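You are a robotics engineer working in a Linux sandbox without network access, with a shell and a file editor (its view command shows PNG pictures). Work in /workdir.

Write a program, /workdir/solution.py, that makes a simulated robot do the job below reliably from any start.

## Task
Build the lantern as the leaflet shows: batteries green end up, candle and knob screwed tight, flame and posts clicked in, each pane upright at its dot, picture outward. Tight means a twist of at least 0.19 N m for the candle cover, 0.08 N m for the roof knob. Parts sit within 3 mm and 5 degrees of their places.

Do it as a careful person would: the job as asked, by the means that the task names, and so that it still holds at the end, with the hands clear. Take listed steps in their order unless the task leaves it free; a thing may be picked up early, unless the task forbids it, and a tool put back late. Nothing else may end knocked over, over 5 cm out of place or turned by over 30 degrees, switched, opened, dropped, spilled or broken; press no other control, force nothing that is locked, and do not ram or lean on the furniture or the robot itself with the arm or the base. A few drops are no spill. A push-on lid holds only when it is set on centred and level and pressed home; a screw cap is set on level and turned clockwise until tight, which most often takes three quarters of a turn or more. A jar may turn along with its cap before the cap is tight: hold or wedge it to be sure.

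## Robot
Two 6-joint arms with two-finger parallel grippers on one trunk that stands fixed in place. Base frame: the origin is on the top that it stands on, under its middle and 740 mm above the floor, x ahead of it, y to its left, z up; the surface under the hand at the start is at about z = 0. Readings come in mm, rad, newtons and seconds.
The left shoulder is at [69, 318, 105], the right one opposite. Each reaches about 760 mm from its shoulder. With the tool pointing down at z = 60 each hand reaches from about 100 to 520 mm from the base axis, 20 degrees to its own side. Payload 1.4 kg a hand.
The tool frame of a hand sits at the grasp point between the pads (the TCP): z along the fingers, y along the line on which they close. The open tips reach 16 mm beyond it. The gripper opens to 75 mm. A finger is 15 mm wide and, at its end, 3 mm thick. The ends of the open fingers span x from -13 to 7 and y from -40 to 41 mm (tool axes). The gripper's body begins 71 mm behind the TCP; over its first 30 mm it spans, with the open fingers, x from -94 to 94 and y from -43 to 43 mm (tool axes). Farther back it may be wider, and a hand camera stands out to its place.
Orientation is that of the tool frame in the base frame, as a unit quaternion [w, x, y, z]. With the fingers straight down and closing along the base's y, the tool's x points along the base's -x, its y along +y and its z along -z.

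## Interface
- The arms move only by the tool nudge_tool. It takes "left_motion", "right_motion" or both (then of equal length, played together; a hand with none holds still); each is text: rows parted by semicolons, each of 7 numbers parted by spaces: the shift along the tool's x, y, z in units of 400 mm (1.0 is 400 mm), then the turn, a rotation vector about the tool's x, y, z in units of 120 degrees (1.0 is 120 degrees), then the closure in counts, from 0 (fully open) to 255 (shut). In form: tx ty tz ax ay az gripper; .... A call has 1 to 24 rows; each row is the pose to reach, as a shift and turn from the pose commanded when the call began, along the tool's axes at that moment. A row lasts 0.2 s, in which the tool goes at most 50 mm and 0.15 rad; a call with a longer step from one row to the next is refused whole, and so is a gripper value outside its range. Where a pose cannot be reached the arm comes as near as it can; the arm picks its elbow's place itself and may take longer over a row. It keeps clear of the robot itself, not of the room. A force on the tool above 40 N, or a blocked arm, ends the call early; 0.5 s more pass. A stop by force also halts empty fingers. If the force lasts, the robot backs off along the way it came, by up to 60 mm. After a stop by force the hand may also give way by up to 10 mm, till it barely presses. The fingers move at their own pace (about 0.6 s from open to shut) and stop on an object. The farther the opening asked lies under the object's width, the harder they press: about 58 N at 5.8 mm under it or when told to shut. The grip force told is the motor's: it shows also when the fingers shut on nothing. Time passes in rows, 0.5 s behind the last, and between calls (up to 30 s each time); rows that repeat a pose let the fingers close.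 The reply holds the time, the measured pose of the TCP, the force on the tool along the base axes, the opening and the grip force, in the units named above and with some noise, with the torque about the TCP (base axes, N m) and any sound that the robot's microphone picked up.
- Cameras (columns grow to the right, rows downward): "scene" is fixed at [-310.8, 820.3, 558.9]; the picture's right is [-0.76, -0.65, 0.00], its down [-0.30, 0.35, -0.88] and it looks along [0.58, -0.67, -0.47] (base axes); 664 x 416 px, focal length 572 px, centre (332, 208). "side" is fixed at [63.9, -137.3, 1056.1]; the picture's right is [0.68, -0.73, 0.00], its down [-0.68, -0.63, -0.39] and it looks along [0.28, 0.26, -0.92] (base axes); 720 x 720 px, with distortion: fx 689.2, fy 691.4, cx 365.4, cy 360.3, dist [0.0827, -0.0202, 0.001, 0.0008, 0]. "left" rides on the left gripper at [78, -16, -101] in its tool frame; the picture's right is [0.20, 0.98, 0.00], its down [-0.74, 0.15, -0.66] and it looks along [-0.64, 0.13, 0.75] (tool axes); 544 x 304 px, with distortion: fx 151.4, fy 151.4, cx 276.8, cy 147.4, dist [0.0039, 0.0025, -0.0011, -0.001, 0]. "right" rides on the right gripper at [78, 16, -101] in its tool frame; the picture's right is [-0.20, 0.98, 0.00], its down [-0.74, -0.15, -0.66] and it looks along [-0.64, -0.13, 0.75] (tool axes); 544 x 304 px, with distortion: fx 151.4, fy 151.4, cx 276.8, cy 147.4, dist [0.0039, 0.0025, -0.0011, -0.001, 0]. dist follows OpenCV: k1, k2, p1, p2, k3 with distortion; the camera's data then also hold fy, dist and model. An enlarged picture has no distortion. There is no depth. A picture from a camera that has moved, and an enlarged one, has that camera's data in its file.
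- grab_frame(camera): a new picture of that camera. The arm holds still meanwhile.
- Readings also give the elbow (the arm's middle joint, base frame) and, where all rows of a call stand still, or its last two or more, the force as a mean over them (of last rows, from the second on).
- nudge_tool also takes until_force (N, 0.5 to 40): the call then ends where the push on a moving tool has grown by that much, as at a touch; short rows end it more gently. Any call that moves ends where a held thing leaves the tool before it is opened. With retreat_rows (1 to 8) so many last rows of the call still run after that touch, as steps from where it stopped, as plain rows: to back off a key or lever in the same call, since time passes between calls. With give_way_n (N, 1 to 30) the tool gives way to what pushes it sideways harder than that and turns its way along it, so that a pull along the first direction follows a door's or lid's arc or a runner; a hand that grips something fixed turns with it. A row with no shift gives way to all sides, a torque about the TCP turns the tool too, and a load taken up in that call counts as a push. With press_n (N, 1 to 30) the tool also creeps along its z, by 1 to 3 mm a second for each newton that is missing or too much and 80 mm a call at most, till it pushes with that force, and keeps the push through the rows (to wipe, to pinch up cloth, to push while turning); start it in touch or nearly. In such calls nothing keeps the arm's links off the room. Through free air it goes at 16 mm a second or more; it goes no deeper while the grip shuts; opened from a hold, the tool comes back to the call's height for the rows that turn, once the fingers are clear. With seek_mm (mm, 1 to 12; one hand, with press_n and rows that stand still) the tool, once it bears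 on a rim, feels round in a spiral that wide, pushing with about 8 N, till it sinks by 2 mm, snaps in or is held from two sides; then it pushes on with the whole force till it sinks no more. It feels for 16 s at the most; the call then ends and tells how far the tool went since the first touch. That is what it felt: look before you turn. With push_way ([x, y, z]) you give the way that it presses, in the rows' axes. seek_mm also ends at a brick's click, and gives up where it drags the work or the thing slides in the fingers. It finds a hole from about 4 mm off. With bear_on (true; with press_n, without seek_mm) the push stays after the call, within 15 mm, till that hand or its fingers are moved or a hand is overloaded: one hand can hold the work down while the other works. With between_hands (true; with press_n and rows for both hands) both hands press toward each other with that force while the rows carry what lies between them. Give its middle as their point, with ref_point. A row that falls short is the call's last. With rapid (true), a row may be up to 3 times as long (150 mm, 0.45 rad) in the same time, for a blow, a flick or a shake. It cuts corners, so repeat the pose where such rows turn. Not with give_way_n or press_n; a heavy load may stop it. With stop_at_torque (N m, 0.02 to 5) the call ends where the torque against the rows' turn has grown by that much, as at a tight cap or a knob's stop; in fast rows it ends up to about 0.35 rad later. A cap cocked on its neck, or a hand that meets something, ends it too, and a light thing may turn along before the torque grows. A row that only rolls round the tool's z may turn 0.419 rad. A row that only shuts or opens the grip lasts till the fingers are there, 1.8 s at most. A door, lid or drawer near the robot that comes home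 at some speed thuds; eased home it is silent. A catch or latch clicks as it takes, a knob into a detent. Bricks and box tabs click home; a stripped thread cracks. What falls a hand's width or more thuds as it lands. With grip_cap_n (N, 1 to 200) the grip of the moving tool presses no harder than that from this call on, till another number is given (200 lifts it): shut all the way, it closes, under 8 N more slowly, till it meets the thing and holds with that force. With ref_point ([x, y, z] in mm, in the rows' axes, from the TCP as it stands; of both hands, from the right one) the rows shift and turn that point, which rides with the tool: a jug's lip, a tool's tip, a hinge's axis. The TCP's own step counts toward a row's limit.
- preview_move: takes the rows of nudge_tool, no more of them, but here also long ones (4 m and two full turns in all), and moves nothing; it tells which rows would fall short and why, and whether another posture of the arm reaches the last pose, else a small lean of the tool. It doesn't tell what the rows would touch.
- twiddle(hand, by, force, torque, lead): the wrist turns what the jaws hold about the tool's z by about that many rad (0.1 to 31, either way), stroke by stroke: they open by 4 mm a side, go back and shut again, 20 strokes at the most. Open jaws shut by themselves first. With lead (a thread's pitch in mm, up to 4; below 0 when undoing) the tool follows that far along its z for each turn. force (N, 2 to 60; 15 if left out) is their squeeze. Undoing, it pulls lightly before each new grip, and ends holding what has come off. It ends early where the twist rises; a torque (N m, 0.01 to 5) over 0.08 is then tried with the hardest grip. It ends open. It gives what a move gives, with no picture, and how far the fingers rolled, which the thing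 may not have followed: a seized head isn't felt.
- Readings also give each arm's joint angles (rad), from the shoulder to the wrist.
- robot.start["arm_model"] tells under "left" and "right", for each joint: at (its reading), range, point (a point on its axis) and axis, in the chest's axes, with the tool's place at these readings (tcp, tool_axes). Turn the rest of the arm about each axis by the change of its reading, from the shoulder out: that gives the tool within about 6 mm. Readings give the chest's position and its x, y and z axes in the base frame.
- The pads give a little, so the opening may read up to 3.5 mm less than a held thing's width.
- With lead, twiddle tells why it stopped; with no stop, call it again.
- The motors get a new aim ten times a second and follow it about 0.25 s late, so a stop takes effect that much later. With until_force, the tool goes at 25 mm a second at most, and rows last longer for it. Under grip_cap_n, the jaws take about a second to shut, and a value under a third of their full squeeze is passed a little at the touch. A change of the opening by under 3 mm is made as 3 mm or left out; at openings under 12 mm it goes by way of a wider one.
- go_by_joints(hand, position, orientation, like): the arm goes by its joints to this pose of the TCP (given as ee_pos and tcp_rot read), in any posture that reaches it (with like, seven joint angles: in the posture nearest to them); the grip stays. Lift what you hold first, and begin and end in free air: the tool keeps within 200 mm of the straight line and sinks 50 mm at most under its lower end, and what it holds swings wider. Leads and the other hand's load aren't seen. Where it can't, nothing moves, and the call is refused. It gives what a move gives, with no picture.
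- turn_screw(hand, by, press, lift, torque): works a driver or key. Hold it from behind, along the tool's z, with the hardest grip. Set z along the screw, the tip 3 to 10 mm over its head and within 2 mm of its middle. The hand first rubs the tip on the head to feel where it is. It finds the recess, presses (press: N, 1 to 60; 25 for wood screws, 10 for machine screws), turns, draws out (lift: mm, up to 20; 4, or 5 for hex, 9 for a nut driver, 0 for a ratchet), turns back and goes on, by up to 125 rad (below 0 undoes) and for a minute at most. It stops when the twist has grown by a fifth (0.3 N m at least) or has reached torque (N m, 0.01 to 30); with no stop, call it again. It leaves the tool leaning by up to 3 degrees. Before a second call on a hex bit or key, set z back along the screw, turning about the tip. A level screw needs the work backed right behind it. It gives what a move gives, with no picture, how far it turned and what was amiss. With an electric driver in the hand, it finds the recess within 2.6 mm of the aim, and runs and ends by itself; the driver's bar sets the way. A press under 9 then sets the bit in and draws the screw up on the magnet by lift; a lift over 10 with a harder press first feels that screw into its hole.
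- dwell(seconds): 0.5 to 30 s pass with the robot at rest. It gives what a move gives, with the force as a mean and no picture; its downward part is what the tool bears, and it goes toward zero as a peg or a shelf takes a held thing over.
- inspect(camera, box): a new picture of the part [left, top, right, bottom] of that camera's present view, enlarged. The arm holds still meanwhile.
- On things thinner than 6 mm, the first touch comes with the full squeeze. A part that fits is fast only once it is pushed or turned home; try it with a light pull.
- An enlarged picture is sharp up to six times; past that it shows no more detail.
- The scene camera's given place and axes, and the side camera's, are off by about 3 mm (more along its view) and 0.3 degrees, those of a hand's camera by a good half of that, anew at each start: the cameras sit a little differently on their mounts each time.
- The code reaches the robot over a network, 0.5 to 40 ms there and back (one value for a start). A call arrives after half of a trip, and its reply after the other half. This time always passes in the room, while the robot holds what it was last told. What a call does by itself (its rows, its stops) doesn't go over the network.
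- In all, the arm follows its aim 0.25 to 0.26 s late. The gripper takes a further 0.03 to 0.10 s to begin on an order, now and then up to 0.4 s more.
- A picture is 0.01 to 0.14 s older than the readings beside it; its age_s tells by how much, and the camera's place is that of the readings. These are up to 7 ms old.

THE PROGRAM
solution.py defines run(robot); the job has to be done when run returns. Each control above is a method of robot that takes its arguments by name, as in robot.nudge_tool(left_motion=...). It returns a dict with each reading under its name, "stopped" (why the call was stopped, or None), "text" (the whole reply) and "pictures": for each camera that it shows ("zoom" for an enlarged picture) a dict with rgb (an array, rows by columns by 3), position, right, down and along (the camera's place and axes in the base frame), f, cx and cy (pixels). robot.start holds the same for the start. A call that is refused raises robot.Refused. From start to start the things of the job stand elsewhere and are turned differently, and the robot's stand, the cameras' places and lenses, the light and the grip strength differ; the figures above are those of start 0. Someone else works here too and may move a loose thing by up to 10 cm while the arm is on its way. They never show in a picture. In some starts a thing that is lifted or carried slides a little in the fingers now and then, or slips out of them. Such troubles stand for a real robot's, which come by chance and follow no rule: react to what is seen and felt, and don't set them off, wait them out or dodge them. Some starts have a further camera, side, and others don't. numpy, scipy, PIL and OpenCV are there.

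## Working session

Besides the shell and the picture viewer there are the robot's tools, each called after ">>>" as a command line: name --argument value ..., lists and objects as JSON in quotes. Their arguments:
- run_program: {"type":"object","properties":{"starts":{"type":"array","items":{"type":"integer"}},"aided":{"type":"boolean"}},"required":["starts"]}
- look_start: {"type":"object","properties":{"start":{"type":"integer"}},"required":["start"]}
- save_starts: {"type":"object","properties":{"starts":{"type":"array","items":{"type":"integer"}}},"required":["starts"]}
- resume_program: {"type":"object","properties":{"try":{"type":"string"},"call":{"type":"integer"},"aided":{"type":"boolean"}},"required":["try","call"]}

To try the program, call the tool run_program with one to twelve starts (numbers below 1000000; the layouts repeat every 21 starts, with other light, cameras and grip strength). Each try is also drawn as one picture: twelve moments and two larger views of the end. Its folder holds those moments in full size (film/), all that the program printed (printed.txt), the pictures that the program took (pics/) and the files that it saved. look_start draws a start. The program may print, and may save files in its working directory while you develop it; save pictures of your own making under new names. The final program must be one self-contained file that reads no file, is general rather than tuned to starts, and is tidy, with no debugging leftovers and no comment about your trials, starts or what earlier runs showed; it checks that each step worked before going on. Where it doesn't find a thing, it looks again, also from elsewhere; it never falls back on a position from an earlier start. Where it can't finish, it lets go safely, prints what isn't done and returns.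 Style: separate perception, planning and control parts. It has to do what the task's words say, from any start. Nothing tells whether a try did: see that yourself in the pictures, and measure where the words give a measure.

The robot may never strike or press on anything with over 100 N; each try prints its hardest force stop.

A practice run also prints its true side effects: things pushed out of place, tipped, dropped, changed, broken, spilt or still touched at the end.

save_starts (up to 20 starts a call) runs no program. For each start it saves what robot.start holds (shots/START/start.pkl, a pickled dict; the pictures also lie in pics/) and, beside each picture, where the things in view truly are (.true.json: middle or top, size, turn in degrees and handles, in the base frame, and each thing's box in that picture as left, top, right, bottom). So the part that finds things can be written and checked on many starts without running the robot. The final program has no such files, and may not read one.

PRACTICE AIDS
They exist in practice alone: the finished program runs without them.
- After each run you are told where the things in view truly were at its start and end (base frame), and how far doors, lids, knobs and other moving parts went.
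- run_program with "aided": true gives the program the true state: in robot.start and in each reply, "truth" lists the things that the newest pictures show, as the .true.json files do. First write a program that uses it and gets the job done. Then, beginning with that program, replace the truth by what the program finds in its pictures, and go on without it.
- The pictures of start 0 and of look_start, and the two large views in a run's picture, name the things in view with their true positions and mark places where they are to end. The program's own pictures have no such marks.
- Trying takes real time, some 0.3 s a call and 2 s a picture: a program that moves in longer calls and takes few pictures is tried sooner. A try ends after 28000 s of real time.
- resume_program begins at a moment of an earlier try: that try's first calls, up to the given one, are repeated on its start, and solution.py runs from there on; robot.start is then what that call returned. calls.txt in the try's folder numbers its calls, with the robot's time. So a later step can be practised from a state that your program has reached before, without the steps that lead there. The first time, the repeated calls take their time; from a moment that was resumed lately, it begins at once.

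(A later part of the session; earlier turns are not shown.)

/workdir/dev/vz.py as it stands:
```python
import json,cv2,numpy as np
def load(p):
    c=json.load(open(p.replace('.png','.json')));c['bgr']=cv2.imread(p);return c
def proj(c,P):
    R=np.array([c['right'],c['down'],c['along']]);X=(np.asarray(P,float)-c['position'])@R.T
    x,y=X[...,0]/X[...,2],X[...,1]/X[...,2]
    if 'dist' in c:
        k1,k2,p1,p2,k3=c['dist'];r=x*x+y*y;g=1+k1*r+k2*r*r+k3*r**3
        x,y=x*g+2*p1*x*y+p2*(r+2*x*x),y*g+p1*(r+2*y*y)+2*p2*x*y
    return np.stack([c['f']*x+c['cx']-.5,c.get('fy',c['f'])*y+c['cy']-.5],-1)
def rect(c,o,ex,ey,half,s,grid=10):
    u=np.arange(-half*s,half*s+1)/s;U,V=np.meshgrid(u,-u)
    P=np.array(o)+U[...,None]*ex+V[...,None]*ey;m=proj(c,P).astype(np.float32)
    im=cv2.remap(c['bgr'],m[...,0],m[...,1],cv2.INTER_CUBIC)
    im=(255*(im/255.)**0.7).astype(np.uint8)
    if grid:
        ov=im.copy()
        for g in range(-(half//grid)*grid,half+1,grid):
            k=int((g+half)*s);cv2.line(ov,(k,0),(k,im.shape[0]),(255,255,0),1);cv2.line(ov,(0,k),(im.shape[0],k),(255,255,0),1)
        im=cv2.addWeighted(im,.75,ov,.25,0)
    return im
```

```bash
cd /workdir && cat src/c_parts.py src/d_fit.py dev/k0.py dev/cal2.py dev/draw.py dev/refine.py
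```

```text
BASE_TOP, HOLDER_TOP = 22.0, 38.0
POST_PITCH, CELL_PITCH, DOT_REACH = 48.0, 17.0, 61.0
SIDES = {"green": (0, -1), "blue": (1, 0), "pink": (0, 1), "yellow": (-1, 0)}
CORNERS = ((1, -1), (1, 1), (-1, 1), (-1, -1))


def base_shape():
    s = Shape().body(box_corners((-69, 69), (-69, 69), (0, BASE_TOP))).body(ring(26, BASE_TOP).tolist() + ring(26, HOLDER_TOP).tolist())
    s.oblong((70, 70), [(-9, 0.5), (0, 0.5), (0, BASE_TOP - 0.4), (-9, BASE_TOP - 0.4)], ["brown"] * 3, count=(14, 14), inset=9)
    for colour, (x, y) in SIDES.items():
        s.lathe([(9, BASE_TOP), (5, BASE_TOP), (0, BASE_TOP)], ["brown", colour], (x * DOT_REACH, y * DOT_REACH), 14)
    for x, y in CORNERS:
        s.oblong((5.2, 5.2), [(3, BASE_TOP), (1, BASE_TOP), (0, BASE_TOP - 1), (0, 10)], ["brown", "brown", "hollow"], (x * POST_PITCH, y * POST_PITCH), (3, 3), 0.5)
    s.lathe([(30, BASE_TOP), (26, BASE_TOP), (26, HOLDER_TOP), (20, HOLDER_TOP)], ["brown", "black", "black"], count=36, flanks=[1])
    for x in (-1, 0, 1):
        s.lathe([(9, HOLDER_TOP), (8.2, HOLDER_TOP), (7.4, HOLDER_TOP - 0.8), (7.4, 25)], ["black", "black", "hollow"], (x * CELL_PITCH, 0), 12)
    return s

# ============================================================================
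# Perception: pictures, and fitting models to their edges
# ============================================================================

class View:
    """One picture, with its lens and the colour that the table top has in it."""

    def __init__(self, camera, picture, grey=None):
        self.camera = camera
        self.rgb = np.asarray(picture["rgb"]).astype(np.float32)
        self.height, self.width = self.rgb.shape[:2]
        axes = np.column_stack([picture["right"], picture["down"], picture["along"]]).astype(float)
        self.told = pose(Rotation.from_matrix(axes).as_matrix(), picture["position"])
        self.focal = vec(picture["f"], picture.get("fy", picture["f"]))
        self.centre = vec(picture["cx"] - 0.5, picture["cy"] - 0.5)
        self.dist = np.array(picture["dist"], float) if picture.get("dist") is not None else np.zeros(5)
        self.grey = np.log(np.median(self.rgb.reshape(-1, 3), axis=0) + 8) if grey is None else grey

    def project(self, points):
        """Pixels of points in the camera's frame; points out of sight land far outside."""
        z = np.maximum(points[..., 2], 1e-6)
        x, y = points[..., 0] / z, points[..., 1] / z
        r2 = np.minimum(x * x + y * y, 6.0)
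        k1, k2, p1, p2, k3 = self.dist
        wide = (x * x + y * y > 1.3 * ((self.width / self.focal[0]) ** 2 + (self.height / self.focal[1]) ** 2) / 4)
        gain = 1 + r2 * (k1 + r2 * (k2 + r2 * k3))
        u = np.where(wide, x, x * gain + 2 * p1 * x * y + p2 * (r2 + 2 * x * x))
        v = np.where(wide, y, y * gain + p1 * (r2 + 2 * y * y) + 2 * p2 * x * y)
        pixels = np.stack([u, v], -1) * self.focal + self.centre
        return np.where(points[..., 2:3] > 5, np.clip(pixels, -1e4, 1e4), -1e4)

    def rays(self, pixels):
        """Directions in the camera's frame that belong to pixels."""
        K = np.array([[self.focal[0], 0, self.centre[0]], [0, self.focal[1], self.centre[1]], [0, 0, 1]])
        flat = cv2.undistortPoints(np.array(pixels, float).reshape(-1, 1, 2), K, self.dist).reshape(-1, 2)
        return unit(np.column_stack([flat, np.ones(len(flat))]))

    def inside(self, pixels, margin=1):
        u, v = pixels[..., 0], pixels[..., 1]
        return (u >= margin) & (v >= margin) & (u <= self.width - 1 - margin) & (v <= self.height - 1 - margin)

    def tones(self, rgb):
        """Brightness and hue against the table top, as the materials are listed."""
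        L = np.log(np.maximum(rgb, 0) + 8) - self.grey.astype(np.float32)
        return np.stack([L.mean(-1), L[..., 0] - L[..., 1], L[..., 2] - L[..., 1]], -1)


def likeness(tones, material):
    """How well tones suit a material (an index, or an array of them), from 0 to 1."""
    d2 = (((tones - MATERIAL_MEAN[material]) / MATERIAL_SPREAD[material]) ** 2).sum(-1)
    return (1 + d2 / 6) ** -3


def sample(image, pixels):
    """The image's values at an array of pixels."""
    flat = np.asarray(pixels, np.float32).reshape(-1, 2)
    size = len(flat)
    padded = np.zeros((-(-max(size, 1) // 512) * 512, 2), np.float32)
    padded[:size] = flat
    values = cv2.remap(image, padded.reshape(-1, 512, 2), None, cv2.INTER_LINEAR, borderMode=cv2.BORDER_REPLICATE)
    return values.reshape((-1,) + image.shape[2:])[:size].reshape(np.shape(pixels)[:-1] + image.shape[2:])


def hidden(points, bodies):
    """Which points, in the camera's frame, lie behind one of the bodies (pose, solids, skin)."""
    covered = np.zeros(len(points), bool)
    rays = unit(points)
    for T, solids, skin in bodies:
        back = inverse(T)
        for solid in solids:
            centre = T[:3, :3] @ solid.centre + T[:3, 3]
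            near = ~covered & (centre @ centre - np.maximum(rays @ centre, 0) ** 2 < (solid.radius + 2 * abs(skin)) ** 2)
            if near.any():
                covered[near] = solid.hides(back[:3, 3], apply(back, points[near]), skin)
    return covered


class Trace:
    """The edges of one shape that one picture should show, and the edges found beside them."""

    CHOICES = 4

    def __init__(self, view, shape, T, bodies):
        self.view, self.T = view, T
        rows = shape.edges(inverse(T)[:3, 3])
        points = apply(T, rows[:, 0:3])
        pixels = view.project(points)
        run = view.project(points + 0.1 * rows[:, 3:6] @ T[:3, :3].T) - pixels
        inward = view.project(points + 0.1 * rows[:, 6:9] @ T[:3, :3].T) - pixels
        normal = unit(run) @ np.array([[0, 1.0], [-1, 0]])
        normal *= -np.sign((normal * inward).sum(1))[:, None]
        keep = view.inside(pixels, 3) & (np.linalg.norm(run, axis=1) * points[:, 2] > 0.012 * view.focal[0])
        keep[keep] = ~hidden(points[keep], [(T, shape.solids, -0.35)] + bodies)
        self.local, self.pixels, self.normal = rows[keep, 0:3], pixels[keep], normal[keep]
        self.inner, self.outer = rows[keep, 9].astype(int), rows[keep, 10].astype(int)
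        self.count = int(keep.sum())
        self.scale = view.focal[0] / np.maximum(points[keep, 2], 1.0)

    def moved(self, T):
        """How far each edge moves across itself, in pixels, if the shape has this pose."""
        return ((self.view.project(apply(T, self.local)) - self.pixels) * self.normal).sum(1)

    def search(self, reach):
        """Finds the likeliest edges within this many pixels across each sample."""
        view = self.view
        step = max(1.0, reach / 28)
        half = int(reach / step) + 4
        offsets = np.arange(-half, half + 1) * step
        line = self.pixels[:, None] + offsets[None, :, None] * self.normal[:, None]
        side = (self.normal @ np.array([[0, 1.0], [-1, 0]]))[:, None] * 1.2 * step
        image = view.rgb if step < 1.5 else cv2.GaussianBlur(view.rgb, (0, 0), 0.45 * step)
        rgb = (sample(image, line) + sample(image, line + side) + sample(image, line - side)) / 3
        slope = np.linalg.norm(rgb[:, 2:] - rgb[:, :-2], axis=-1)
        before = view.tones((rgb[:, 1:-5] + rgb[:, 0:-6]) / 2)
        after = view.tones((rgb[:, 5:-1] + rgb[:, 6:]) / 2)
        low, mid, high = slope[:, 1:-3], slope[:, 2:-2], slope[:, 3:-1]
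        contrast = np.linalg.norm((before - after) * vec(1.0, 1.8, 1.5), axis=-1)
        inner, outer = self.inner[:, None], self.outer[:, None]
        suits = likeness(before, inner) * (0.25 + 0.75 * likeness(after, outer))
        suits *= 1 - 0.6 * likeness(after, inner) / (likeness(after, inner) + likeness(before, inner) + 1e-6)
        merit = (mid >= low) * (mid > high) * suits * contrast ** 2 / (contrast ** 2 + 0.03) * mid / (mid + 6)
        merit *= view.inside(line[:, 3:-3], 1)
        best = np.argsort(-merit, axis=1)[:, :self.CHOICES]
        low, mid, high = (np.take_along_axis(a, best, 1) for a in (low, mid, high))
        fraction = np.clip(0.5 * (low - high) / np.minimum(low - 2 * mid + high, -1e-6), -0.5, 0.5)
        self.found = offsets[3:-3][best] + fraction * step
        self.merit = np.take_along_axis(merit, best, 1)
        self.step = step


class Fit:
    """Fits standardised unknowns, which start at zero with unit spread, to the edges in pictures.

    places(x) gives, for each sight (view, shape), the shape's pose in the camera's frame;
    bodies(x) gives, for each sight, what may hide it.
    """

    STRAY = 0.06

    def __init__(self, sights, places, bodies, size):
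        self.sights, self.places, self.bodies = sights, places, bodies
        self.x, self.cov = np.zeros(size), np.eye(size)
        rng = np.random.default_rng(1)
        for stage in range(5):
            if not self._trace():
                break
            spread = np.sqrt(((self.J @ self.cov) * self.J).sum(1))
            reach = float(np.clip(2.8 * np.percentile(spread, 85), 5, 110))
            self._search(reach)
            last = reach <= 5
            starts = np.zeros((1, size))
            if not last:
                draws = rng.standard_normal((60 if stage else 160, size)) @ np.linalg.cholesky(self.cov).T
                starts = np.vstack([starts, draws * rng.uniform(0.4, 1.5, (len(draws), 1))])
            self._settle(starts, max(reach / 7, 1.2), max(reach / 30, 0.7), last)
            if last and stage:
                break
        self._judge()

    def _trace(self):
        places, bodies = self.places(self.x), self.bodies(self.x)
        self.traces = [Trace(view, shape, T, hide) for (view, shape), T, hide in zip(self.sights, places, bodies)]
        self.live = [k for k, t in enumerate(self.traces) if t.count >= 3]
        if not self.live:
            return False
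        columns = []
        for axis in np.eye(len(self.x)):
            moved = self.places(self.x + 1e-3 * axis)
            columns.append(np.concatenate([self.traces[k].moved(moved[k]) for k in self.live]) * 1e3)
        self.J = np.column_stack(columns)
        return True

    def _search(self, reach):
        traces = [self.traces[k] for k in self.live]
        for trace in traces:
            trace.search(reach)
        self.found = np.vstack([t.found for t in traces])
        self.merit = np.vstack([t.merit for t in traces])
        self.noise = np.concatenate([np.hypot(1.2 * t.step, 0.45 * t.scale) for t in traces])

    def _shares(self, moves, width):
        miss = self.found[None] - moves[:, :, None]
        weight = self.merit * np.exp(-0.5 * np.minimum((miss / width) ** 2, 60))
        total = weight.sum(-1) + self.STRAY
        return weight / total[..., None], total

    def _settle(self, steps, wide, narrow, last):
        J, eye = self.J, np.eye(len(self.x))
        for k, width in enumerate(np.geomspace(wide, narrow, 8)):
            shares, total = self._shares(steps @ J.T, width)
            if k in (2, 5, 7):
                merit = np.log(total).sum(1) * 0.25 - 0.5 * ((steps + self.x) ** 2).sum(1)
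                keep = np.argsort(-merit)[:{2: 30, 5: 6, 7: 1}[k]]
                steps, shares = steps[keep], shares[keep]
            trust = 1 / np.maximum(self.noise, 1.5 * width) ** 2
            weights = shares.sum(-1) * trust
            H = (J.T[None] * weights[:, None, :]) @ J + eye
            pull = ((shares * self.found).sum(-1) * trust) @ J - self.x
            steps = np.linalg.solve(H, pull[..., None])[..., 0]
        self.x = self.x + steps[0]
        self.info = H[0]
        self.cov = np.linalg.inv(H[0] if last else (H[0] - eye) / 3 + eye)
        self.moves = J @ steps[0]

    def _judge(self):
        """For each sight: how many samples it has, and the share of them that met an edge."""
        self.counts = [t.count for t in self.traces]
        self.support = [0.0] * len(self.traces)
        at = 0
        for k in self.live:
            t = self.traces[k]
            miss = np.abs(t.found - self.moves[at:at + t.count, None])
            t.met = ((miss < np.maximum(1.2, 0.4 * t.scale)[:, None]) & (t.merit > self.STRAY)).any(1)
            self.support[k] = float(t.met.mean())
            at += t.count

import numpy as np, cv2, pickle, time, os, sys
from scipy.spatial.transform import Rotation as Ro
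np.set_printoptions(precision=3,suppress=True,linewidth=200)
def rx(a): c,s=np.cos(a),np.sin(a); return np.array([[1,0,0],[0,c,-s],[0,s,c]])
def ry(a): c,s=np.cos(a),np.sin(a); return np.array([[c,0,s],[0,1,0],[-s,0,c]])
def rz(a): c,s=np.cos(a),np.sin(a); return np.array([[c,-s,0],[s,c,0],[0,0,1]])
def pose(R,p):
    T=np.eye(4);T[:3,:3]=R;T[:3,3]=p;return T
R0=np.diag([-1.,1,-1]); OFF=np.array([44,0,166.3]); FORE=np.hypot(245,60); FA=np.arctan2(60,245)
SG={'left':1,'right':-1}
def canon(h,j):
    m=-SG[h]; return np.array([m*j[0],j[1],j[3],j[4],m*(j[5]-np.pi/2),m*j[6]])
def fk(h,q):
    Z=rz(q[0]); a=q[1]+q[2]+q[3]-np.pi; e=q[1]+q[2]-FA
    r=20+264*np.sin(q[1])+FORE*np.sin(e)-74*np.sin(a); z=105+264*np.cos(q[1])+FORE*np.cos(e)-74*np.cos(a)
    R=Z@ry(a)@rx(-q[4])@rz(-q[5])@R0
    return pose(R,np.array([60,300*SG[h],0])+Z@[r,0,z]+R@OFF)
def ik(h,T):
    R=T[:3,:3];W=T[:3,3]-R@OFF-[60,300*SG[h],0]
    q1=np.arctan2(W[1],W[0]);M=rz(-q1)@R@R0
    b=np.arcsin(-M[1,2]);a=np.arctan2(M[0,2],M[2,2]);c=np.arctan2(M[1,0],M[1,1])
    r=np.hypot(W[0],W[1])+74*np.sin(a)-20;z=W[2]+74*np.cos(a)-105
    k=(r*r+z*z-264**2-FORE**2)/(2*264*FORE)
    if abs(k)>1: return None
    e=np.arccos(k);q2=np.arctan2(r,z)-np.arctan2(FORE*np.sin(e),264+FORE*np.cos(e));q3=e+FA
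    return np.array([q1,q2,q3,a+np.pi-q2-q3,-b,-c])
def meas(r,h):
    w,x,y,z=r[h+'_tcp_rot'];return pose(Ro.from_quat([x,y,z,w]).as_matrix(),r[h+'_ee_pos'])
def rows(C,Ts,g):
    out=[]
    for T in Ts:
        D=np.linalg.inv(C)@T
        out.append(' '.join('%.6f'%v for v in [*(D[:3,3]/400),*(Ro.from_matrix(D[:3,:3]).as_rotvec()/np.radians(120))])+' %d'%g)
    return '; '.join(out)
def quat(R):
    x,y,z,w=Ro.from_matrix(R).as_quat();return [w,x,y,z]
def strip(r): return {k:v for k,v in r.items() if k not in('pictures','truth','text')}
import sys,pickle,time; sys.path.insert(0,'/workdir/dev')
from lib import *
import k0
from draw import draw; from sheet import sheet; from refine import refine
def make(half,top,edge,foot,dot,dr,dz,pp,mouth,ch,hole,hr,hz,hr2,cp,cm,cc,cr):
    s = Shape().body(box_corners((-68, 68), (-68, 68), (0, top-1.5))).body(ring(hr, top).tolist() + ring(hr, hz-1.2).tolist())
    s.oblong((half,half), [(-9, foot), (0, foot), (0, edge), (-9, edge)], ["brown"] * 3, count=(14, 14), inset=9)
    for colour, (x, y) in SIDES.items():
        s.lathe([(9, dz), (dr, dz), (0, dz)], ["brown", colour], (x * dot, y * dot), 14)
    for x, y in CORNERS:
        s.oblong((5,5), [(3, top), (mouth-5, top), (hole-5, top - ch), (hole-5, 10)], ["brown", "brown", "hollow"], (x * pp, y * pp), (3, 3), 0.5)
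    s.lathe([(30, top), (hr, top), (hr, hz), (20, hz)], ["brown", "black", "black"], count=36, flanks=[1])
    for x in (-1, 0, 1):
        s.lathe([(9, hz), (cm, hz), (cr, hz - cc), (cr, 25)], ["black", "black", "hollow"], (x * cp, 0), 12)
    return s
par=dict(half=69.8,top=24,edge=23.9,foot=.3,dot=61,dr=5,dz=24.35,pp=48,mouth=6.2,ch=1,hole=5.5,hr=25.65,hz=37.9,hr2=26,cp=16.6,cm=7.8,cc=.3,cr=7.4)
L=pickle.load(open('/workdir/runs/006_start19/log.pkl','rb'));B=standing(198,24,0,-100*DEG);groups=[];V=[];sg=vec(10,10,10,.06,.06,.06)
for l in L:
    vf=View(l['h'],l['p'])
    g=np.array([[x,y,0.] for x in range(60,500,10) for y in range(-450,300,10)]);px=vf.project(apply(inverse(vf.told),g));px=px[vf.inside(px)&(px[:,1]<130)]
    v=View(l['h'],l['z'],np.log(np.median(sample(vf.rgb,px),0)+8));V.append(v)
    groups.append(lambda S,v=v:Fit([(v,S)],lambda x:[inverse(v.told@nudge_of(x*sg))@B],lambda x:[[]],6))
par,fits=refine(make,par,groups,5,free=[n for n in par if n not in('top','pp','hr2')])
out=[(l['h'],k0.canon(l['h'],l['r'][l['h']+'_joint angles']),v.told,v.told@nudge_of(f.x*sg),f.cov*np.outer(sg,sg),f.support[0],l['r']) for l,v,f in zip(L,V,fits)]
pickle.dump(out,open('/workdir/dev/cal1.pkl','wb'));sheet([draw(fits[k],1.7)[0] for k in(7,21,49,70)],2,'/workdir/view/a.png')
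import cv2,numpy as np
def draw(fit,scale=1.5,gamma=0.75):
    ims={}
    for t in fit.traces:
        v=t.view
        if id(v) not in ims:
            im=(255*(np.clip(v.rgb[:,:,::-1],0,255)/255)**gamma).astype(np.uint8);ims[id(v)]=cv2.resize(im,None,fx=scale,fy=scale,interpolation=cv2.INTER_CUBIC)
        im=ims[id(v)];met=getattr(t,'met',np.zeros(t.count,bool))
        for p,m in zip(t.pixels,met):
            cv2.circle(im,tuple(((p+.5)*scale*8-4).astype(int)),10,(0,255,0) if m else (0,0,255),-1,cv2.LINE_AA,3)
    return list(ims.values())
import numpy as np
from lib import *
from scipy.spatial import cKDTree
def refine(make,par,groups,iters=3,free=None,psig=1.0,verbose=True):
    """groups: list of functions shape->Fit (sights using that shape get refined)."""
    par=dict(par);names=[n for n in par if free is None or n in free];p0=np.array([par[n] for n in names])
    for it in range(iters):
        S=make(**par);Sp=[make(**{**par,n:par[n]+1e-3}) for n in names]
        H=np.eye(len(names))/psig**2;b=(p0-np.array([par[n] for n in names]))/psig**2;fits=[];res=[]
        for g in groups:
            f=g(S);fits.append(f)
            if not f.live or max(f.support)<.4: continue
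            Js=[]
            for k in f.live:
                t=f.traces[k];J=np.zeros((t.count,len(names)))
                if f.sights[k][1] is S:
                    eye=inverse(t.T)[:3,3]
                    for j,s in enumerate(Sp):
                        P=s.edges(eye)[:,:3];d,i=cKDTree(P).query(t.local)
                        J[:,j]=np.where(d<.02,((t.view.project(apply(t.T,P[i]))-t.pixels)*t.normal).sum(1)*1e3,0)
                Js.append(J)
            Js=np.vstack(Js);miss=f.found-f.moves[:,None]
            w=f.merit*np.exp(-.5*(miss/np.maximum(1.2,f.noise[:,None]*1.3))**2);w=w/(w.sum(1,keepdims=True)+.04)
            W=w.sum(1);r=(w*miss).sum(1)/(W+1e-9);res+=list(r[W>.5]);W=W/f.noise**2
            A=f.J.T@(W[:,None]*f.J)+np.eye(len(f.x));B=f.J.T@(W[:,None]*Js);ba=f.J.T@(W*r)-f.x
            H+=Js.T@(W[:,None]*Js)-B.T@np.linalg.solve(A,B);b+=Js.T@(W*r)-B.T@np.linalg.solve(A,ba)
        d=np.linalg.solve(H,b)
        for n,v in zip(names,d): par[n]+=v
        if verbose and it in(0,iters-1): print('rms %.2f sup %.2f'%(np.sqrt(np.mean(np.square(res))),np.mean([np.average(f.support,weights=np.array(f.counts)+1e-6) for f in fits])),' '.join('%s=%.2f(%.2f)'%(n,par[n],s) for n,s in zip(names,np.sqrt(np.diag(np.linalg.inv(H))))))
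    return par,fits
```

View /workdir/start0/pics/000_scene.png

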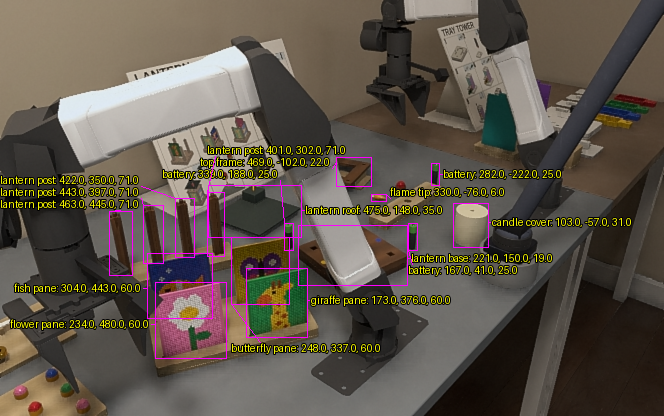

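View /workdir/start0/pics/000_side.png

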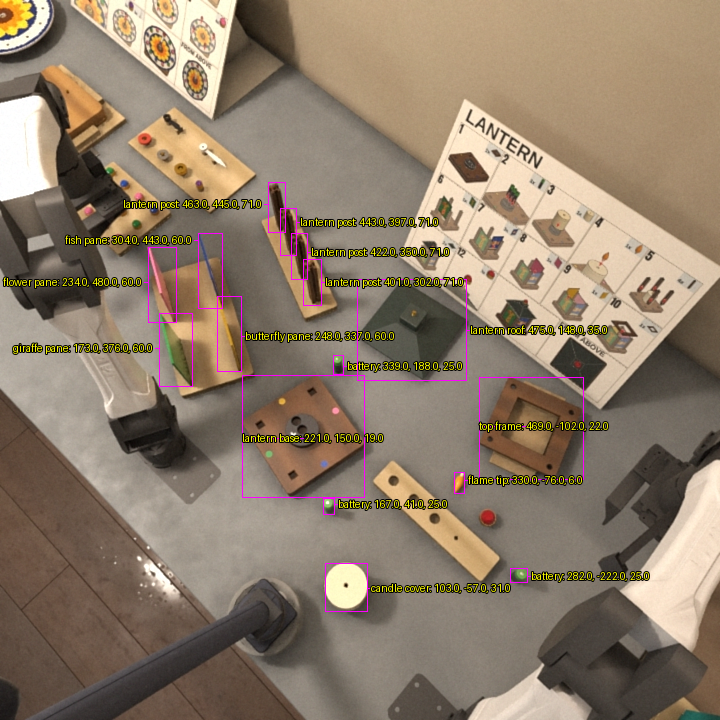

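```bash
cd /workdir && cat dev/cal5.py dev/cal4.py dev/sheet.py dev/prof.py && cat solution.py && python3 -c "
import pickle
for r in ('007_start36','008_start27'):
    L=pickle.load(open('runs/'+r+'/log.pkl','rb'));print(r,type(L),len(L), (L[0].keys() if isinstance(L,list) and isinstance(L[0],dict) else (list(L.keys()) if isinstance(L,dict) else type(L[0]))))
"; python3 -c "
import json;print(json.dumps(json.load(open('/workdir/shots/0/pics/000_side.true.json')))[:1500])"; ls shots/0 shots/0/pics
```

```text
src=open('/workdir/dev/cal4.py').read();exec(src[:src.index("for h in('left','right'):\n    d=")])
for h in('left','right'):
    d=[(o,l) for o,l in zip(D,L) if o[0]==h];obs=[]
    M0=[inverse(k0.fk(h,o[1]))@o[2] for o,l in d];M=pose(Rotation.from_matrix([m[:3,:3] for m in M0]).mean().as_matrix(),np.mean([m[:3,3] for m in M0],0))
    Q=np.array([k0.ik(h,o[2]@inverse(M)) for o,l in d]);G=np.array([grav(h,q) for q in Q]);g=G.sum(2);dirn=np.sign(np.diff(Q,axis=0,prepend=Q[:1]))
    for o,l in d:
        v=View(h,l['z'],np.log(vec(125,112,98)));t=Trace(v,S,inverse(o[3])@B,[]);t.search(5);k=(np.abs(t.found[:,0])<1.2)&(t.merit[:,0]>.1)
        obs.append((t.local[k],t.pixels[k]+t.normal[k]*t.found[k,:1],t.normal[k],v))
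    def res(i,dq,e,m):
        P,u,nn,v=obs[i];X=apply(inverse(chain(h,Q[i]+dq,e)@M@nudge_of(m))@B,P)
        return ((X[:,:2]/X[:,2:]*v.focal+v.centre-u)*nn).sum(1)*X[:,2]/v.focal[0]
    # per-view free joint errors (sigma 5 mrad) + constant offsets + mount
    N=len(d);x=np.zeros(18+6*N);sg=np.r_[[.05]*6,[2,2,2,.004,.004,.004],[8,8,8,.02,.02,.001],[.006]*6*N]
    for it in range(3):
        H=np.eye(len(x));b=-x.copy();rs=[]
        for i in range(N):
            idx=np.r_[0:18,18+6*i:24+6*i]
            def f(y):
                y=y*sg[idx];e=np.zeros((6,6));e[0]=y[12:18];return res(i,y[:6]+y[18:],e,y[6:12])/.3
            r=f(x[idx]);J=np.array([(f(x[idx]+1e-4*a)-r)/1e-4 for a in np.eye(24)]).T;H[np.ix_(idx,idx)]+=J.T@J;b[idx]-=J.T@r;rs.append(r*.3)
        x+=np.linalg.solve(H,b)
    y=x*sg;sd=np.sqrt(np.diag(np.linalg.inv(H)))*sg;print(h,'rms',np.concatenate(rs).std(),'off',y[:6]*1e3,'cam',y[6:9],y[9:12]*1e3,'mount',y[12:15],y[15:18]*1e3,sd[12:15],sd[15:18]*1e3)
    E=y[18:].reshape(-1,6)*1e3;print(E.std(0))
    im=np.full((3*220,6*320,3),255,np.uint8)
    for j in range(6):
        for r,X in enumerate((Q,g,np.diff(Q,axis=0,prepend=Q[:1]))):
            a=X[:,j];cv2.rectangle(im,(j*320,r*220),(j*320+319,r*220+219),(0,0,0));cv2.putText(im,'%.2f..%.2f'%(a.min(),a.max()),(j*320+5,r*220+15),0,.5,(0,0,0))
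            for i in range(N): cv2.circle(im,(int(j*320+10+300*(a[i]-a.min())/(np.ptp(a)+1e-9)),int(r*220+110-E[i,j]*8)),3,(0,0,255) if dirn[i,j]>0 else (255,0,0),-1)
    cv2.imwrite(f'/workdir/view/{h}.png',im)
from sheet import sheet;sheet(['/workdir/view/left.png','/workdir/view/right.png'],1,'/workdir/view/a.png')
import sys,pickle; sys.path.insert(0,'/workdir/dev')
from lib import *
import k0
from scipy.optimize import least_squares
np.set_printoptions(precision=2,suppress=True,linewidth=200)
L=pickle.load(open('/workdir/runs/006_start19/log.pkl','rb'))
D=pickle.load(open('/workdir/dev/cal1.pkl','rb'))
src=open('/workdir/dev/cal2.py').read();exec(src[src.index('def make'):src.index('L=pickle')])
S=make(**{**par,'mouth':6.,'cm':7.5,'cc':.05,'cr':7.45});B=standing(198,24,0,-100*DEG)
src=open('/workdir/dev/cal3.py').read();exec(src[src.index('def grav'):src.index("for h in(")])
def chain(h,q,e):
    T=shift(60,300*k0.SG[h],0)@nudge_of(e[0])@turn_z(q[0])@shift(20,0,105)@nudge_of(e[1])@turn_y(q[1])@shift(0,0,264)@nudge_of(e[2])@turn_y(q[2]-np.pi/2)@shift(245,0,60)@nudge_of(e[3])@turn_y(q[3]-np.pi/2)@shift(0,0,-74)@nudge_of(e[4])@turn_x(-q[4])@nudge_of(e[5])@turn_z(-q[5])
    return T@pose(k0.R0)@shift(44,0,166.3)
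for h in('left','right'):
    d=[(o,l) for o,l in zip(D,L) if o[0]==h];obs=[]
    M0=[inverse(k0.fk(h,o[1]))@o[2] for o,l in d];M=pose(Rotation.from_matrix([m[:3,:3] for m in M0]).mean().as_matrix(),np.mean([m[:3,3] for m in M0],0))
    Q=np.array([k0.ik(h,o[2]@inverse(M)) for o,l in d]);g=np.array([grav(h,q) for q in Q]).sum(2);dirn=np.sign(np.diff(Q,axis=0,prepend=Q[:1]))
    for o,l in d:
        v=View(h,l['z'],np.log(vec(125,112,98)));t=Trace(v,S,inverse(o[3])@B,[]);t.search(5);k=(np.abs(t.found[:,0])<1.2)&(t.merit[:,0]>.1)
        obs.append((t.local[k],t.pixels[k]+t.normal[k]*t.found[k,:1],t.normal[k],v))
    feats={'off':lambda i:np.eye(6)*.05,'grav':lambda i:np.diag(g[i])*.01,'dir':lambda i:np.diag(dirn[i])*.003,'sg':lambda i:np.diag(np.tanh(g[i]/.05))*.003,'h1':lambda i:np.c_[np.diag(np.sin(Q[i])),np.diag(np.cos(Q[i]))]*.01,'h2':lambda i:np.c_[np.diag(np.sin(2*Q[i])),np.diag(np.cos(2*Q[i]))]*.01}
    for use,links,intr in ((['off','grav','dir'],[],0),(['off','grav','dir'],[],1),(['off','grav','dir'],[0],0),(['off','grav','dir'],range(6),0),(['off','grav','dir','h1'],[],0),(['off','grav','dir','h2'],[],0),(['off','grav','dir','sg'],range(6),1),(['off','grav','dir','sg','h1','h2'],range(6),1)):
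        F=[np.hstack([feats[u](i) for u in use]) for i in range(len(d))];n=F[0].shape[1];links=list(links)
        def err(x):
            e=np.zeros((6,6));e[links]=x[n+12:].reshape(-1,6)*[1.5,1.5,1.5,.006,.006,.006];r=[];Bx=B@standing(x[n+6]*.3,x[n+7]*.3,0,x[n+8]*.005)
            for i,(P,u,nn,v) in enumerate(obs):
                X=apply(inverse(chain(h,Q[i]+F[i]@x[:n],e)@M@nudge_of(x[n:n+6]*[2,2,2,.004,.004,.004]))@Bx,P)
                p=(X[:,:2]/X[:,2:]*(1+intr*x[n+9]*.01)+intr*x[n+10:n+12]*.01)*v.focal+v.centre
                r.append(((p-u)*nn).sum(1)*X[:,2]/v.focal[0])
            return np.concatenate(r)
        s=least_squares(lambda x:np.r_[err(x)/3,x],np.zeros(n+12+6*len(links)),max_nfev=4)
        print(h,use,links,intr,'rms mm %.2f'%err(s.x).std(),s.x[n:n+12].round(1).tolist(),s.x[n+12:].round(1).tolist() if len(links)==1 or (len(use)==3 and links) else '', s.x[:n].round(1).tolist() if 'h1' in use and len(use)==4 else '')
import sys,cv2,numpy as np
def sheet(imgs,cols,out,labels=None,scale=1.0):
    ims=[]
    for i,im in enumerate(imgs):
        if isinstance(im,str): im=cv2.imread(im)
        if im is None: continue
        if scale!=1: im=cv2.resize(im,None,fx=scale,fy=scale,interpolation=cv2.INTER_CUBIC if scale>1 else cv2.INTER_AREA)
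        im=im.copy()
        if labels: cv2.putText(im,str(labels[i]),(5,20),0,0.6,(0,255,255),2)
        ims.append(im)
    h=max(i.shape[0] for i in ims); w=max(i.shape[1] for i in ims)
    rows=(len(ims)+cols-1)//cols
    S=np.zeros((rows*h,cols*w,3),np.uint8)
    for k,im in enumerate(ims):
        S[k//cols*h:k//cols*h+im.shape[0],k%cols*w:k%cols*w+im.shape[1]]=im
    cv2.imwrite(out,S)
if __name__=='__main__':
    sheet(sys.argv[4:],int(sys.argv[2]),sys.argv[1],[s[-22:] for s in sys.argv[4:]],float(sys.argv[3]))
import sys,pickle,glob; sys.path.insert(0,'/workdir/dev')
from vz import *;from sheet import *;import k0
L=pickle.load(open(sorted(glob.glob('/workdir/runs/008*/log.pkl'))[-1],'rb'));ims=[];seen=set()
for (k,cam),(t,c) in L.items():
    if c is None or (t['name'],cam) in seen or t['name'] in('lantern base','butterfly pane','giraffe pane'): continue
    seen.add((t['name'],cam));c=dict(c);c['bgr']=c['rgb'][:,:,::-1].copy();o=np.array(t['centre']);d=o-c['position'];d[2]=0;d/=np.linalg.norm(d);ex=np.array([d[1],-d[0],0]);ey=np.array([0,0,1.]);a=np.radians(t['yaw'])
    half={'battery':30,'top frame':80,'lantern roof':80,'candle cover':40,'flame tip':20,'lantern post':80}[t['name']]
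    if t['name'] in('top frame','flame tip') : ex=np.array([np.cos(a),np.sin(a),0]);ey=np.array([-np.sin(a),np.cos(a),0]);o[2]+=4*(t['name']=='top frame')
    if t['name']=='lantern roof': ex=max([np.array([np.cos(a+j*np.pi/2),np.sin(a+j*np.pi/2),0]) for j in range(4)],key=lambda e:e@ex)
    if cam=='side' and t['name'] in('battery','candle cover'): continue
    ims.append(rect(c,o,ex,ey,half,240//half,10));print(t['name'],cam,o,half)
sheet(ims,4,'/workdir/view/a.png')
import numpy as np, cv2, pickle, time, os, sys
from scipy.spatial.transform import Rotation as Ro
np.set_printoptions(precision=3,suppress=True,linewidth=200)
def rx(a): c,s=np.cos(a),np.sin(a); return np.array([[1,0,0],[0,c,-s],[0,s,c]])
def ry(a): c,s=np.cos(a),np.sin(a); return np.array([[c,0,s],[0,1,0],[-s,0,c]])
def rz(a): c,s=np.cos(a),np.sin(a); return np.array([[c,-s,0],[s,c,0],[0,0,1]])
def pose(R,p):
    T=np.eye(4);T[:3,:3]=R;T[:3,3]=p;return T
R0=np.diag([-1.,1,-1]); OFF=np.array([44,0,166.3]); FORE=np.hypot(245,60); FA=np.arctan2(60,245)
SG={'left':1,'right':-1}
def canon(h,j):
    m=-SG[h]; return np.array([m*j[0],j[1],j[3],j[4],m*(j[5]-np.pi/2),m*j[6]])
def fk(h,q):
    Z=rz(q[0]); a=q[1]+q[2]+q[3]-np.pi; e=q[1]+q[2]-FA
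    r=20+264*np.sin(q[1])+FORE*np.sin(e)-74*np.sin(a); z=105+264*np.cos(q[1])+FORE*np.cos(e)-74*np.cos(a)
    R=Z@ry(a)@rx(-q[4])@rz(-q[5])@R0
    return pose(R,np.array([60,300*SG[h],0])+Z@[r,0,z]+R@OFF)
def ik(h,T):
    R=T[:3,:3];W=T[:3,3]-R@OFF-[60,300*SG[h],0]
    q1=np.arctan2(W[1],W[0]);M=rz(-q1)@R@R0
    b=np.arcsin(-M[1,2]);a=np.arctan2(M[0,2],M[2,2]);c=np.arctan2(M[1,0],M[1,1])
    r=np.hypot(W[0],W[1])+74*np.sin(a)-20;z=W[2]+74*np.cos(a)-105
    k=(r*r+z*z-264**2-FORE**2)/(2*264*FORE)
    if abs(k)>1: return None
    e=np.arccos(k);q2=np.arctan2(r,z)-np.arctan2(FORE*np.sin(e),264+FORE*np.cos(e));q3=e+FA
    return np.array([q1,q2,q3,a+np.pi-q2-q3,-b,-c])
def meas(r,h):
    w,x,y,z=r[h+'_tcp_rot'];return pose(Ro.from_quat([x,y,z,w]).as_matrix(),r[h+'_ee_pos'])
def rows(C,Ts,g):
    out=[]
    for T in Ts:
        D=np.linalg.inv(C)@T
        out.append(' '.join('%.6f'%v for v in [*(D[:3,3]/400),*(Ro.from_matrix(D[:3,:3]).as_rotvec()/np.radians(120))])+' %d'%g)
    return '; '.join(out)
def quat(R):
    x,y,z,w=Ro.from_matrix(R).as_quat();return [w,x,y,z]
def strip(r): return {k:v for k,v in r.items() if k not in('pictures','truth','text')}
def run(robot):
    log={};P=robot.start['pictures']
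    def zoom(cam,X,rad):
        p=P[cam];H,W=p['rgb'].shape[:2]
        X=np.array([p['right'],p['down'],p['along']])@(np.array(X)-p['position']);u=X[0]/X[2]*p['f']+p['cx'];v=X[1]/X[2]*p['f']+p['cy'];w=rad/X[2]*p['f']
        if not(0<u<W and 0<v<H): return None
        return robot.inspect(camera=cam,box=[int(max(0,u-w)),int(max(0,v-w)),int(min(W,u+w)),int(min(H,v+w))])['pictures']['zoom']
    for h in SG:
        T=fk(h,np.array([0.0,-.6,1.8,.9,0,0]));robot.go_by_joints(hand=h,position=T[:3,3].tolist(),orientation=quat(T[:3,:3]))
    for k,t in enumerate(robot.start['truth']):
        if t['name'] in('fish pane','flower pane'): continue
        for cam in('scene','side'): log[k,cam]=(t,zoom(cam,t['centre'],max(t['size'])*.7))
    pickle.dump(log,open('log.pkl','wb'))
    h='right';q0=np.array([.3,.1,1.55,1.0,.1,.2]);C=fk(h,q0);robot.go_by_joints(hand=h,position=C[:3,3].tolist(),orientation=quat(C[:3,:3]));out=[]
    def go(qs):
        nonlocal C
        Ts=[fk(h,q) for q in qs];r=robot.nudge_tool(**{h+'_motion':rows(C,Ts,0)});C=Ts[-1];out.append((qs[-1]-q0,canon(h,r[h+'_joint angles'])-q0,strip(r)))
    s=np.array([1,1,-1,1,1,1])
    for d in list(range(0,40,2))+list(range(40,0,-2)): go([q0+s*d*1e-3])
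    for rep in range(4):
        go([q0-s*.025]);go([q0-s*.025*(1-k/5) for k in range(1,6)])
    for rep in range(4):
        go([q0-s*.025,q0-s*.025]+[q0-s*.025*(1-k/12) for k in range(1,13)])
    for rep in range(6):
        go([q0+s*a*(-1)**(k+rep) for k,a in enumerate(np.linspace(.016,.003,10))]+[q0])
    for o in out: print((o[0][0]*1000).round(),((o[1]-o[0])*1000).round().astype(int).tolist(),np.round(np.array(o[2][h+'_ee_pos'])-fk(h,q0+o[0])[:3,3],1).tolist(),o[2][h+'_force'])
007_start36 <class 'list'> 4 dict_keys(['r', 'g', 'scene', 'tip', 'side', 'own', 'own2'])
008_start27 <class 'dict'> 28 [(0, 'scene'), (0, 'side'), (1, 'scene'), (1, 'side'), (2, 'scene'), (2, 'side'), (3, 'scene'), (3, 'side'), (4, 'scene'), (4, 'side'), (7, 'scene'), (7, 'side'), (8, 'scene'), (8, 'side'), (9, 'scene'), (9, 'side'), (10, 'scene'), (10, 'side'), (11, 'scene'), (11, 'side'), (12, 'scene'), (12, 'side'), (13, 'scene'), (13, 'side'), (14, 'scene'), (14, 'side'), (15, 'scene'), (15, 'side')]
{"time_s": 0.0, "things": [{"name": "lantern base", "centre": [221.0, 150.0, 19.0], "size": [140.0, 140.0, 38.0], "yaw": -102.0, "tilt": 0, "foot_top_z": [0.0, 38.0], "box": [242, 375, 364, 497]}, {"name": "battery", "centre": [282.0, -222.0, 25.0], "size": [14.0, 14.0, 50.0], "yaw": -90.0, "tilt": 0, "foot_top_z": [0.0, 51.0], "box": [510, 568, 527, 582]}, {"name": "battery", "centre": [339.0, 188.0, 25.0], "size": [14.0, 14.0, 50.0], "yaw": -105.0, "tilt": 0, "foot_top_z": [0.0, 51.0], "box": [333, 355, 343, 374]}, {"name": "battery", "centre": [167.0, 41.0, 25.0], "size": [14.0, 14.0, 50.0], "yaw": -52.0, "tilt": 0, "foot_top_z": [0.0, 51.0], "box": [323, 498, 334, 514]}, {"name": "giraffe pane", "centre": [173.0, 376.0, 60.0], "size": [86.0, 3.0, 109.0], "yaw": -118.0, "tilt": 2, "foot_top_z":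 [5.0, 114.0], "box": [159, 313, 192, 386]}, {"name": "fish pane", "centre": [304.0, 443.0, 60.0], "size": [86.0, 3.0, 109.0], "yaw": -118.0, "tilt": 2, "foot_top_z": [5.0, 114.0], "box": [198, 233, 222, 308]}, {"name": "flower pane", "centre": [234.0, 480.0, 60.0], "size": [86.0, 3.0, 109.0], "yaw": -118.0, "tilt": 3, "foot_top_z": [5.0, 114.0], "box": [148, 247, 176, 322]}, {"name": "butterfly pane", "centre": [248.0, 337.0, 60.0], "size": [86.0, 3.0, 109.0], "yaw": -118.0, "tilt": 2, "foot_top_z": [5.0, 114.0], "box": [217, 296, 241, 371]}, {"name": "top frame", "centre": [469.0, -102.0, 22.0], "size": [122.0, 122.0, 8.0], "yaw": -74.0, "tilt": 0, "foot_top_z": [18.0, 26.0], "box"
shots/0:
pics
start.pkl

shots/0/pics:
000_left.json
000_left.png
000_left.true.json
000_right.json
000_right.png
000_right.true.json
000_scene.json
000_scene.png
000_scene.true.json
000_side.json
000_side.png
000_side.true.json
```

```bash
cd /workdir && sed -n '/def grav/,/^for h in/p' dev/cal3.py && cat dev/vz.py && python3 dev/prof.py && python3 -c "
import json,glob
for s in range(21):
    T={}
    for c in ('side','scene','left','right'):
        try:
            for t in json.load(open(f'/workdir/shots/{s}/pics/000_{c}.true.json'))['things']: T[(t['name'],tuple(t['centre']))]=t
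        except Exception as e: pass
    print(s,[(t['name'][:3],[int(v) for v in t['centre']],t['yaw'],t['tilt'],t['foot_top_z']) for t in T.values() if t['name'] in('flame tip',)],[(t['tilt'],t['foot_top_z'][0]) for t in T.values() if t['name'] in('battery','candle cover')])
"
```

```text
def grav(h,q):
    # potential of point masses, gradient = gravity torque (Nm)
    def U(q):
        e=q[1]+q[2]-k0.FA;T=k0.fk(h,q)
        ze=264*np.cos(q[1]);zw=ze+k0.FORE*np.cos(e)
        return np.array([ze*1.5,zw*1.0,(T@[-40,0,-100,1])[2]*1.0])*9.81e-3
    return np.array([(U(q+1e-4*a)-U(q-1e-4*a))/2e-4 for a in np.eye(6)])
for h in('left','right'):
import json,cv2,numpy as np
def load(p):
    c=json.load(open(p.replace('.png','.json')));c['bgr']=cv2.imread(p);return c
def proj(c,P):
    R=np.array([c['right'],c['down'],c['along']]);X=(np.asarray(P,float)-c['position'])@R.T
    x,y=X[...,0]/X[...,2],X[...,1]/X[...,2]
    if 'dist' in c:
        k1,k2,p1,p2,k3=c['dist'];r=x*x+y*y;g=1+k1*r+k2*r*r+k3*r**3
        x,y=x*g+2*p1*x*y+p2*(r+2*x*x),y*g+p1*(r+2*y*y)+2*p2*x*y
    return np.stack([c['f']*x+c['cx']-.5,c.get('fy',c['f'])*y+c['cy']-.5],-1)
def rect(c,o,ex,ey,half,s,grid=10):
    u=np.arange(-half*s,half*s+1)/s;U,V=np.meshgrid(u,-u)
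    P=np.array(o)+U[...,None]*ex+V[...,None]*ey;m=proj(c,P).astype(np.float32)
    im=cv2.remap(c['bgr'],m[...,0],m[...,1],cv2.INTER_CUBIC)
    im=(255*(im/255.)**0.7).astype(np.uint8)
    if grid:
        ov=im.copy()
        for g in range(-(half//grid)*grid,half+1,grid):
            k=int((g+half)*s);cv2.line(ov,(k,0),(k,im.shape[0]),(255,255,0),1);cv2.line(ov,(0,k),(im.shape[0],k),(255,255,0),1)
        im=cv2.addWeighted(im,.75,ov,.25,0)
    return im
battery scene [488.  60.  25.] 30
top frame scene [ 443. -167.   26.] 80
top frame side [ 443. -167.   26.] 80
lantern roof scene [496. 177.  35.] 80
lantern roof side [496. 177.  35.] 80
candle cover scene [ 293. -247.   31.] 40
flame tip scene [164.  69.   6.] 20
flame tip side [164.  69.   6.] 20
lantern post scene [471. 457.  71.] 80
lantern post side [471. 457.  71.] 80
0 [('fla', [330, -76, 6], 18.0, 89, [0.0, 13.0])] [(0, 0.0), (0, 0.0), (0, 0.0), (0, 0.0)]
1 [('fla', [124, -56, 6], 68.0, 89, [0.0, 13.0])] [(0, 0.0), (0, 0.0), (0, 0.0), (0, 0.0)]
2 [('fla', [348, -234, 6], 99.0, 89, [0.0, 13.0])] [(0, 0.0), (0, 0.0), (0, 0.0), (0, 0.0)]
3 [('fla', [415, 260, 6], -89.0, 89, [0.0, 13.0])] [(0, 0.0), (0, 0.0), (0, 0.0), (0, 0.0)]
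4 [('fla', [319, -470, 6], -134.0, 89, [0.0, 13.0])] [(0, 0.0), (0, 0.0), (0, 0.0), (0, 0.0)]
5 [('fla', [166, 190, 6], 84.0, 89, [0.0, 13.0])] [(0, 0.0), (0, 0.0), (0, 0.0), (0, 0.0)]
6 [('fla', [164, 69, 6], 146.0, 89, [0.0, 13.0])] [(0, 0.0), (0, 0.0), (0, 0.0), (0, 0.0)]
7 [('fla', [186, 30, 6], -24.0, 89, [0.0, 13.0])] [(0, 0.0), (0, 0.0), (0, 0.0), (0, 0.0)]
8 [('fla', [142, -315, 6], -166.0, 89, [0.0, 13.0])] [(0, 0.0), (0, 0.0), (0, 0.0), (0, 0.0)]
9 [('fla', [361, -541, 6], -10.0, 89, [0.0, 13.0])] [(0, 0.0), (0, 0.0), (0, 0.0), (0, 0.0)]
10 [('fla', [511, -199, 6], -173.0, 89, [0.0, 13.0])] [(0, 0.0), (0, 0.0), (0, 0.0), (0, 0.0)]
11 [('fla', [385, 223, 6], -53.0, 89, [0.0, 13.0])] [(0, 0.0), (0, 0.0), (0, 0.0), (0, 0.0)]
12 [('fla', [367, 43, 6], -156.0, 89, [0.0, 13.0])] [(0, 0.0), (0, 0.0), (0, 0.0), (0, 0.0)]
13 [('fla', [409, 7, 6], 21.0, 89, [0.0, 13.0])] [(0, 0.0), (0, 0.0), (0, 0.0), (0, 0.0)]
14 [('fla', [146, -86, 6], 56.0, 89, [0.0, 13.0])] [(0, 0.0), (0, 0.0), (0, 0.0), (0, 0.0)]
15 [('fla', [376, -285, 6], 170.0, 89, [0.0, 13.0])] [(0, 0.0), (0, 0.0), (0, 0.0), (0, 0.0)]
16 [('fla', [359, -41, 6], 90.0, 89, [0.0, 13.0])] [(0, 0.0), (0, 0.0), (0, 0.0), (0, 0.0)]
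17 [('fla', [253, -580, 6], -130.0, 89, [0.0, 13.0])] [(0, 0.0), (0, 0.0), (0, 0.0), (0, 0.0)]
18 [('fla', [315, 95, 6], 178.0, 89, [0.0, 13.0])] [(0, 0.0), (0, 0.0), (0, 0.0), (0, 0.0)]
19 [('fla', [270, -221, 22], 101.0, 0, [5.0, 39.0])] [(0, 0.0), (0, 0.0), (0, 0.0), (0, 0.0)]
20 [('fla', [375, 33, 6], -7.0, 89, [0.0, 13.0])] [(0, 0.0), (0, 0.0), (0, 0.0), (0, 0.0)]
```

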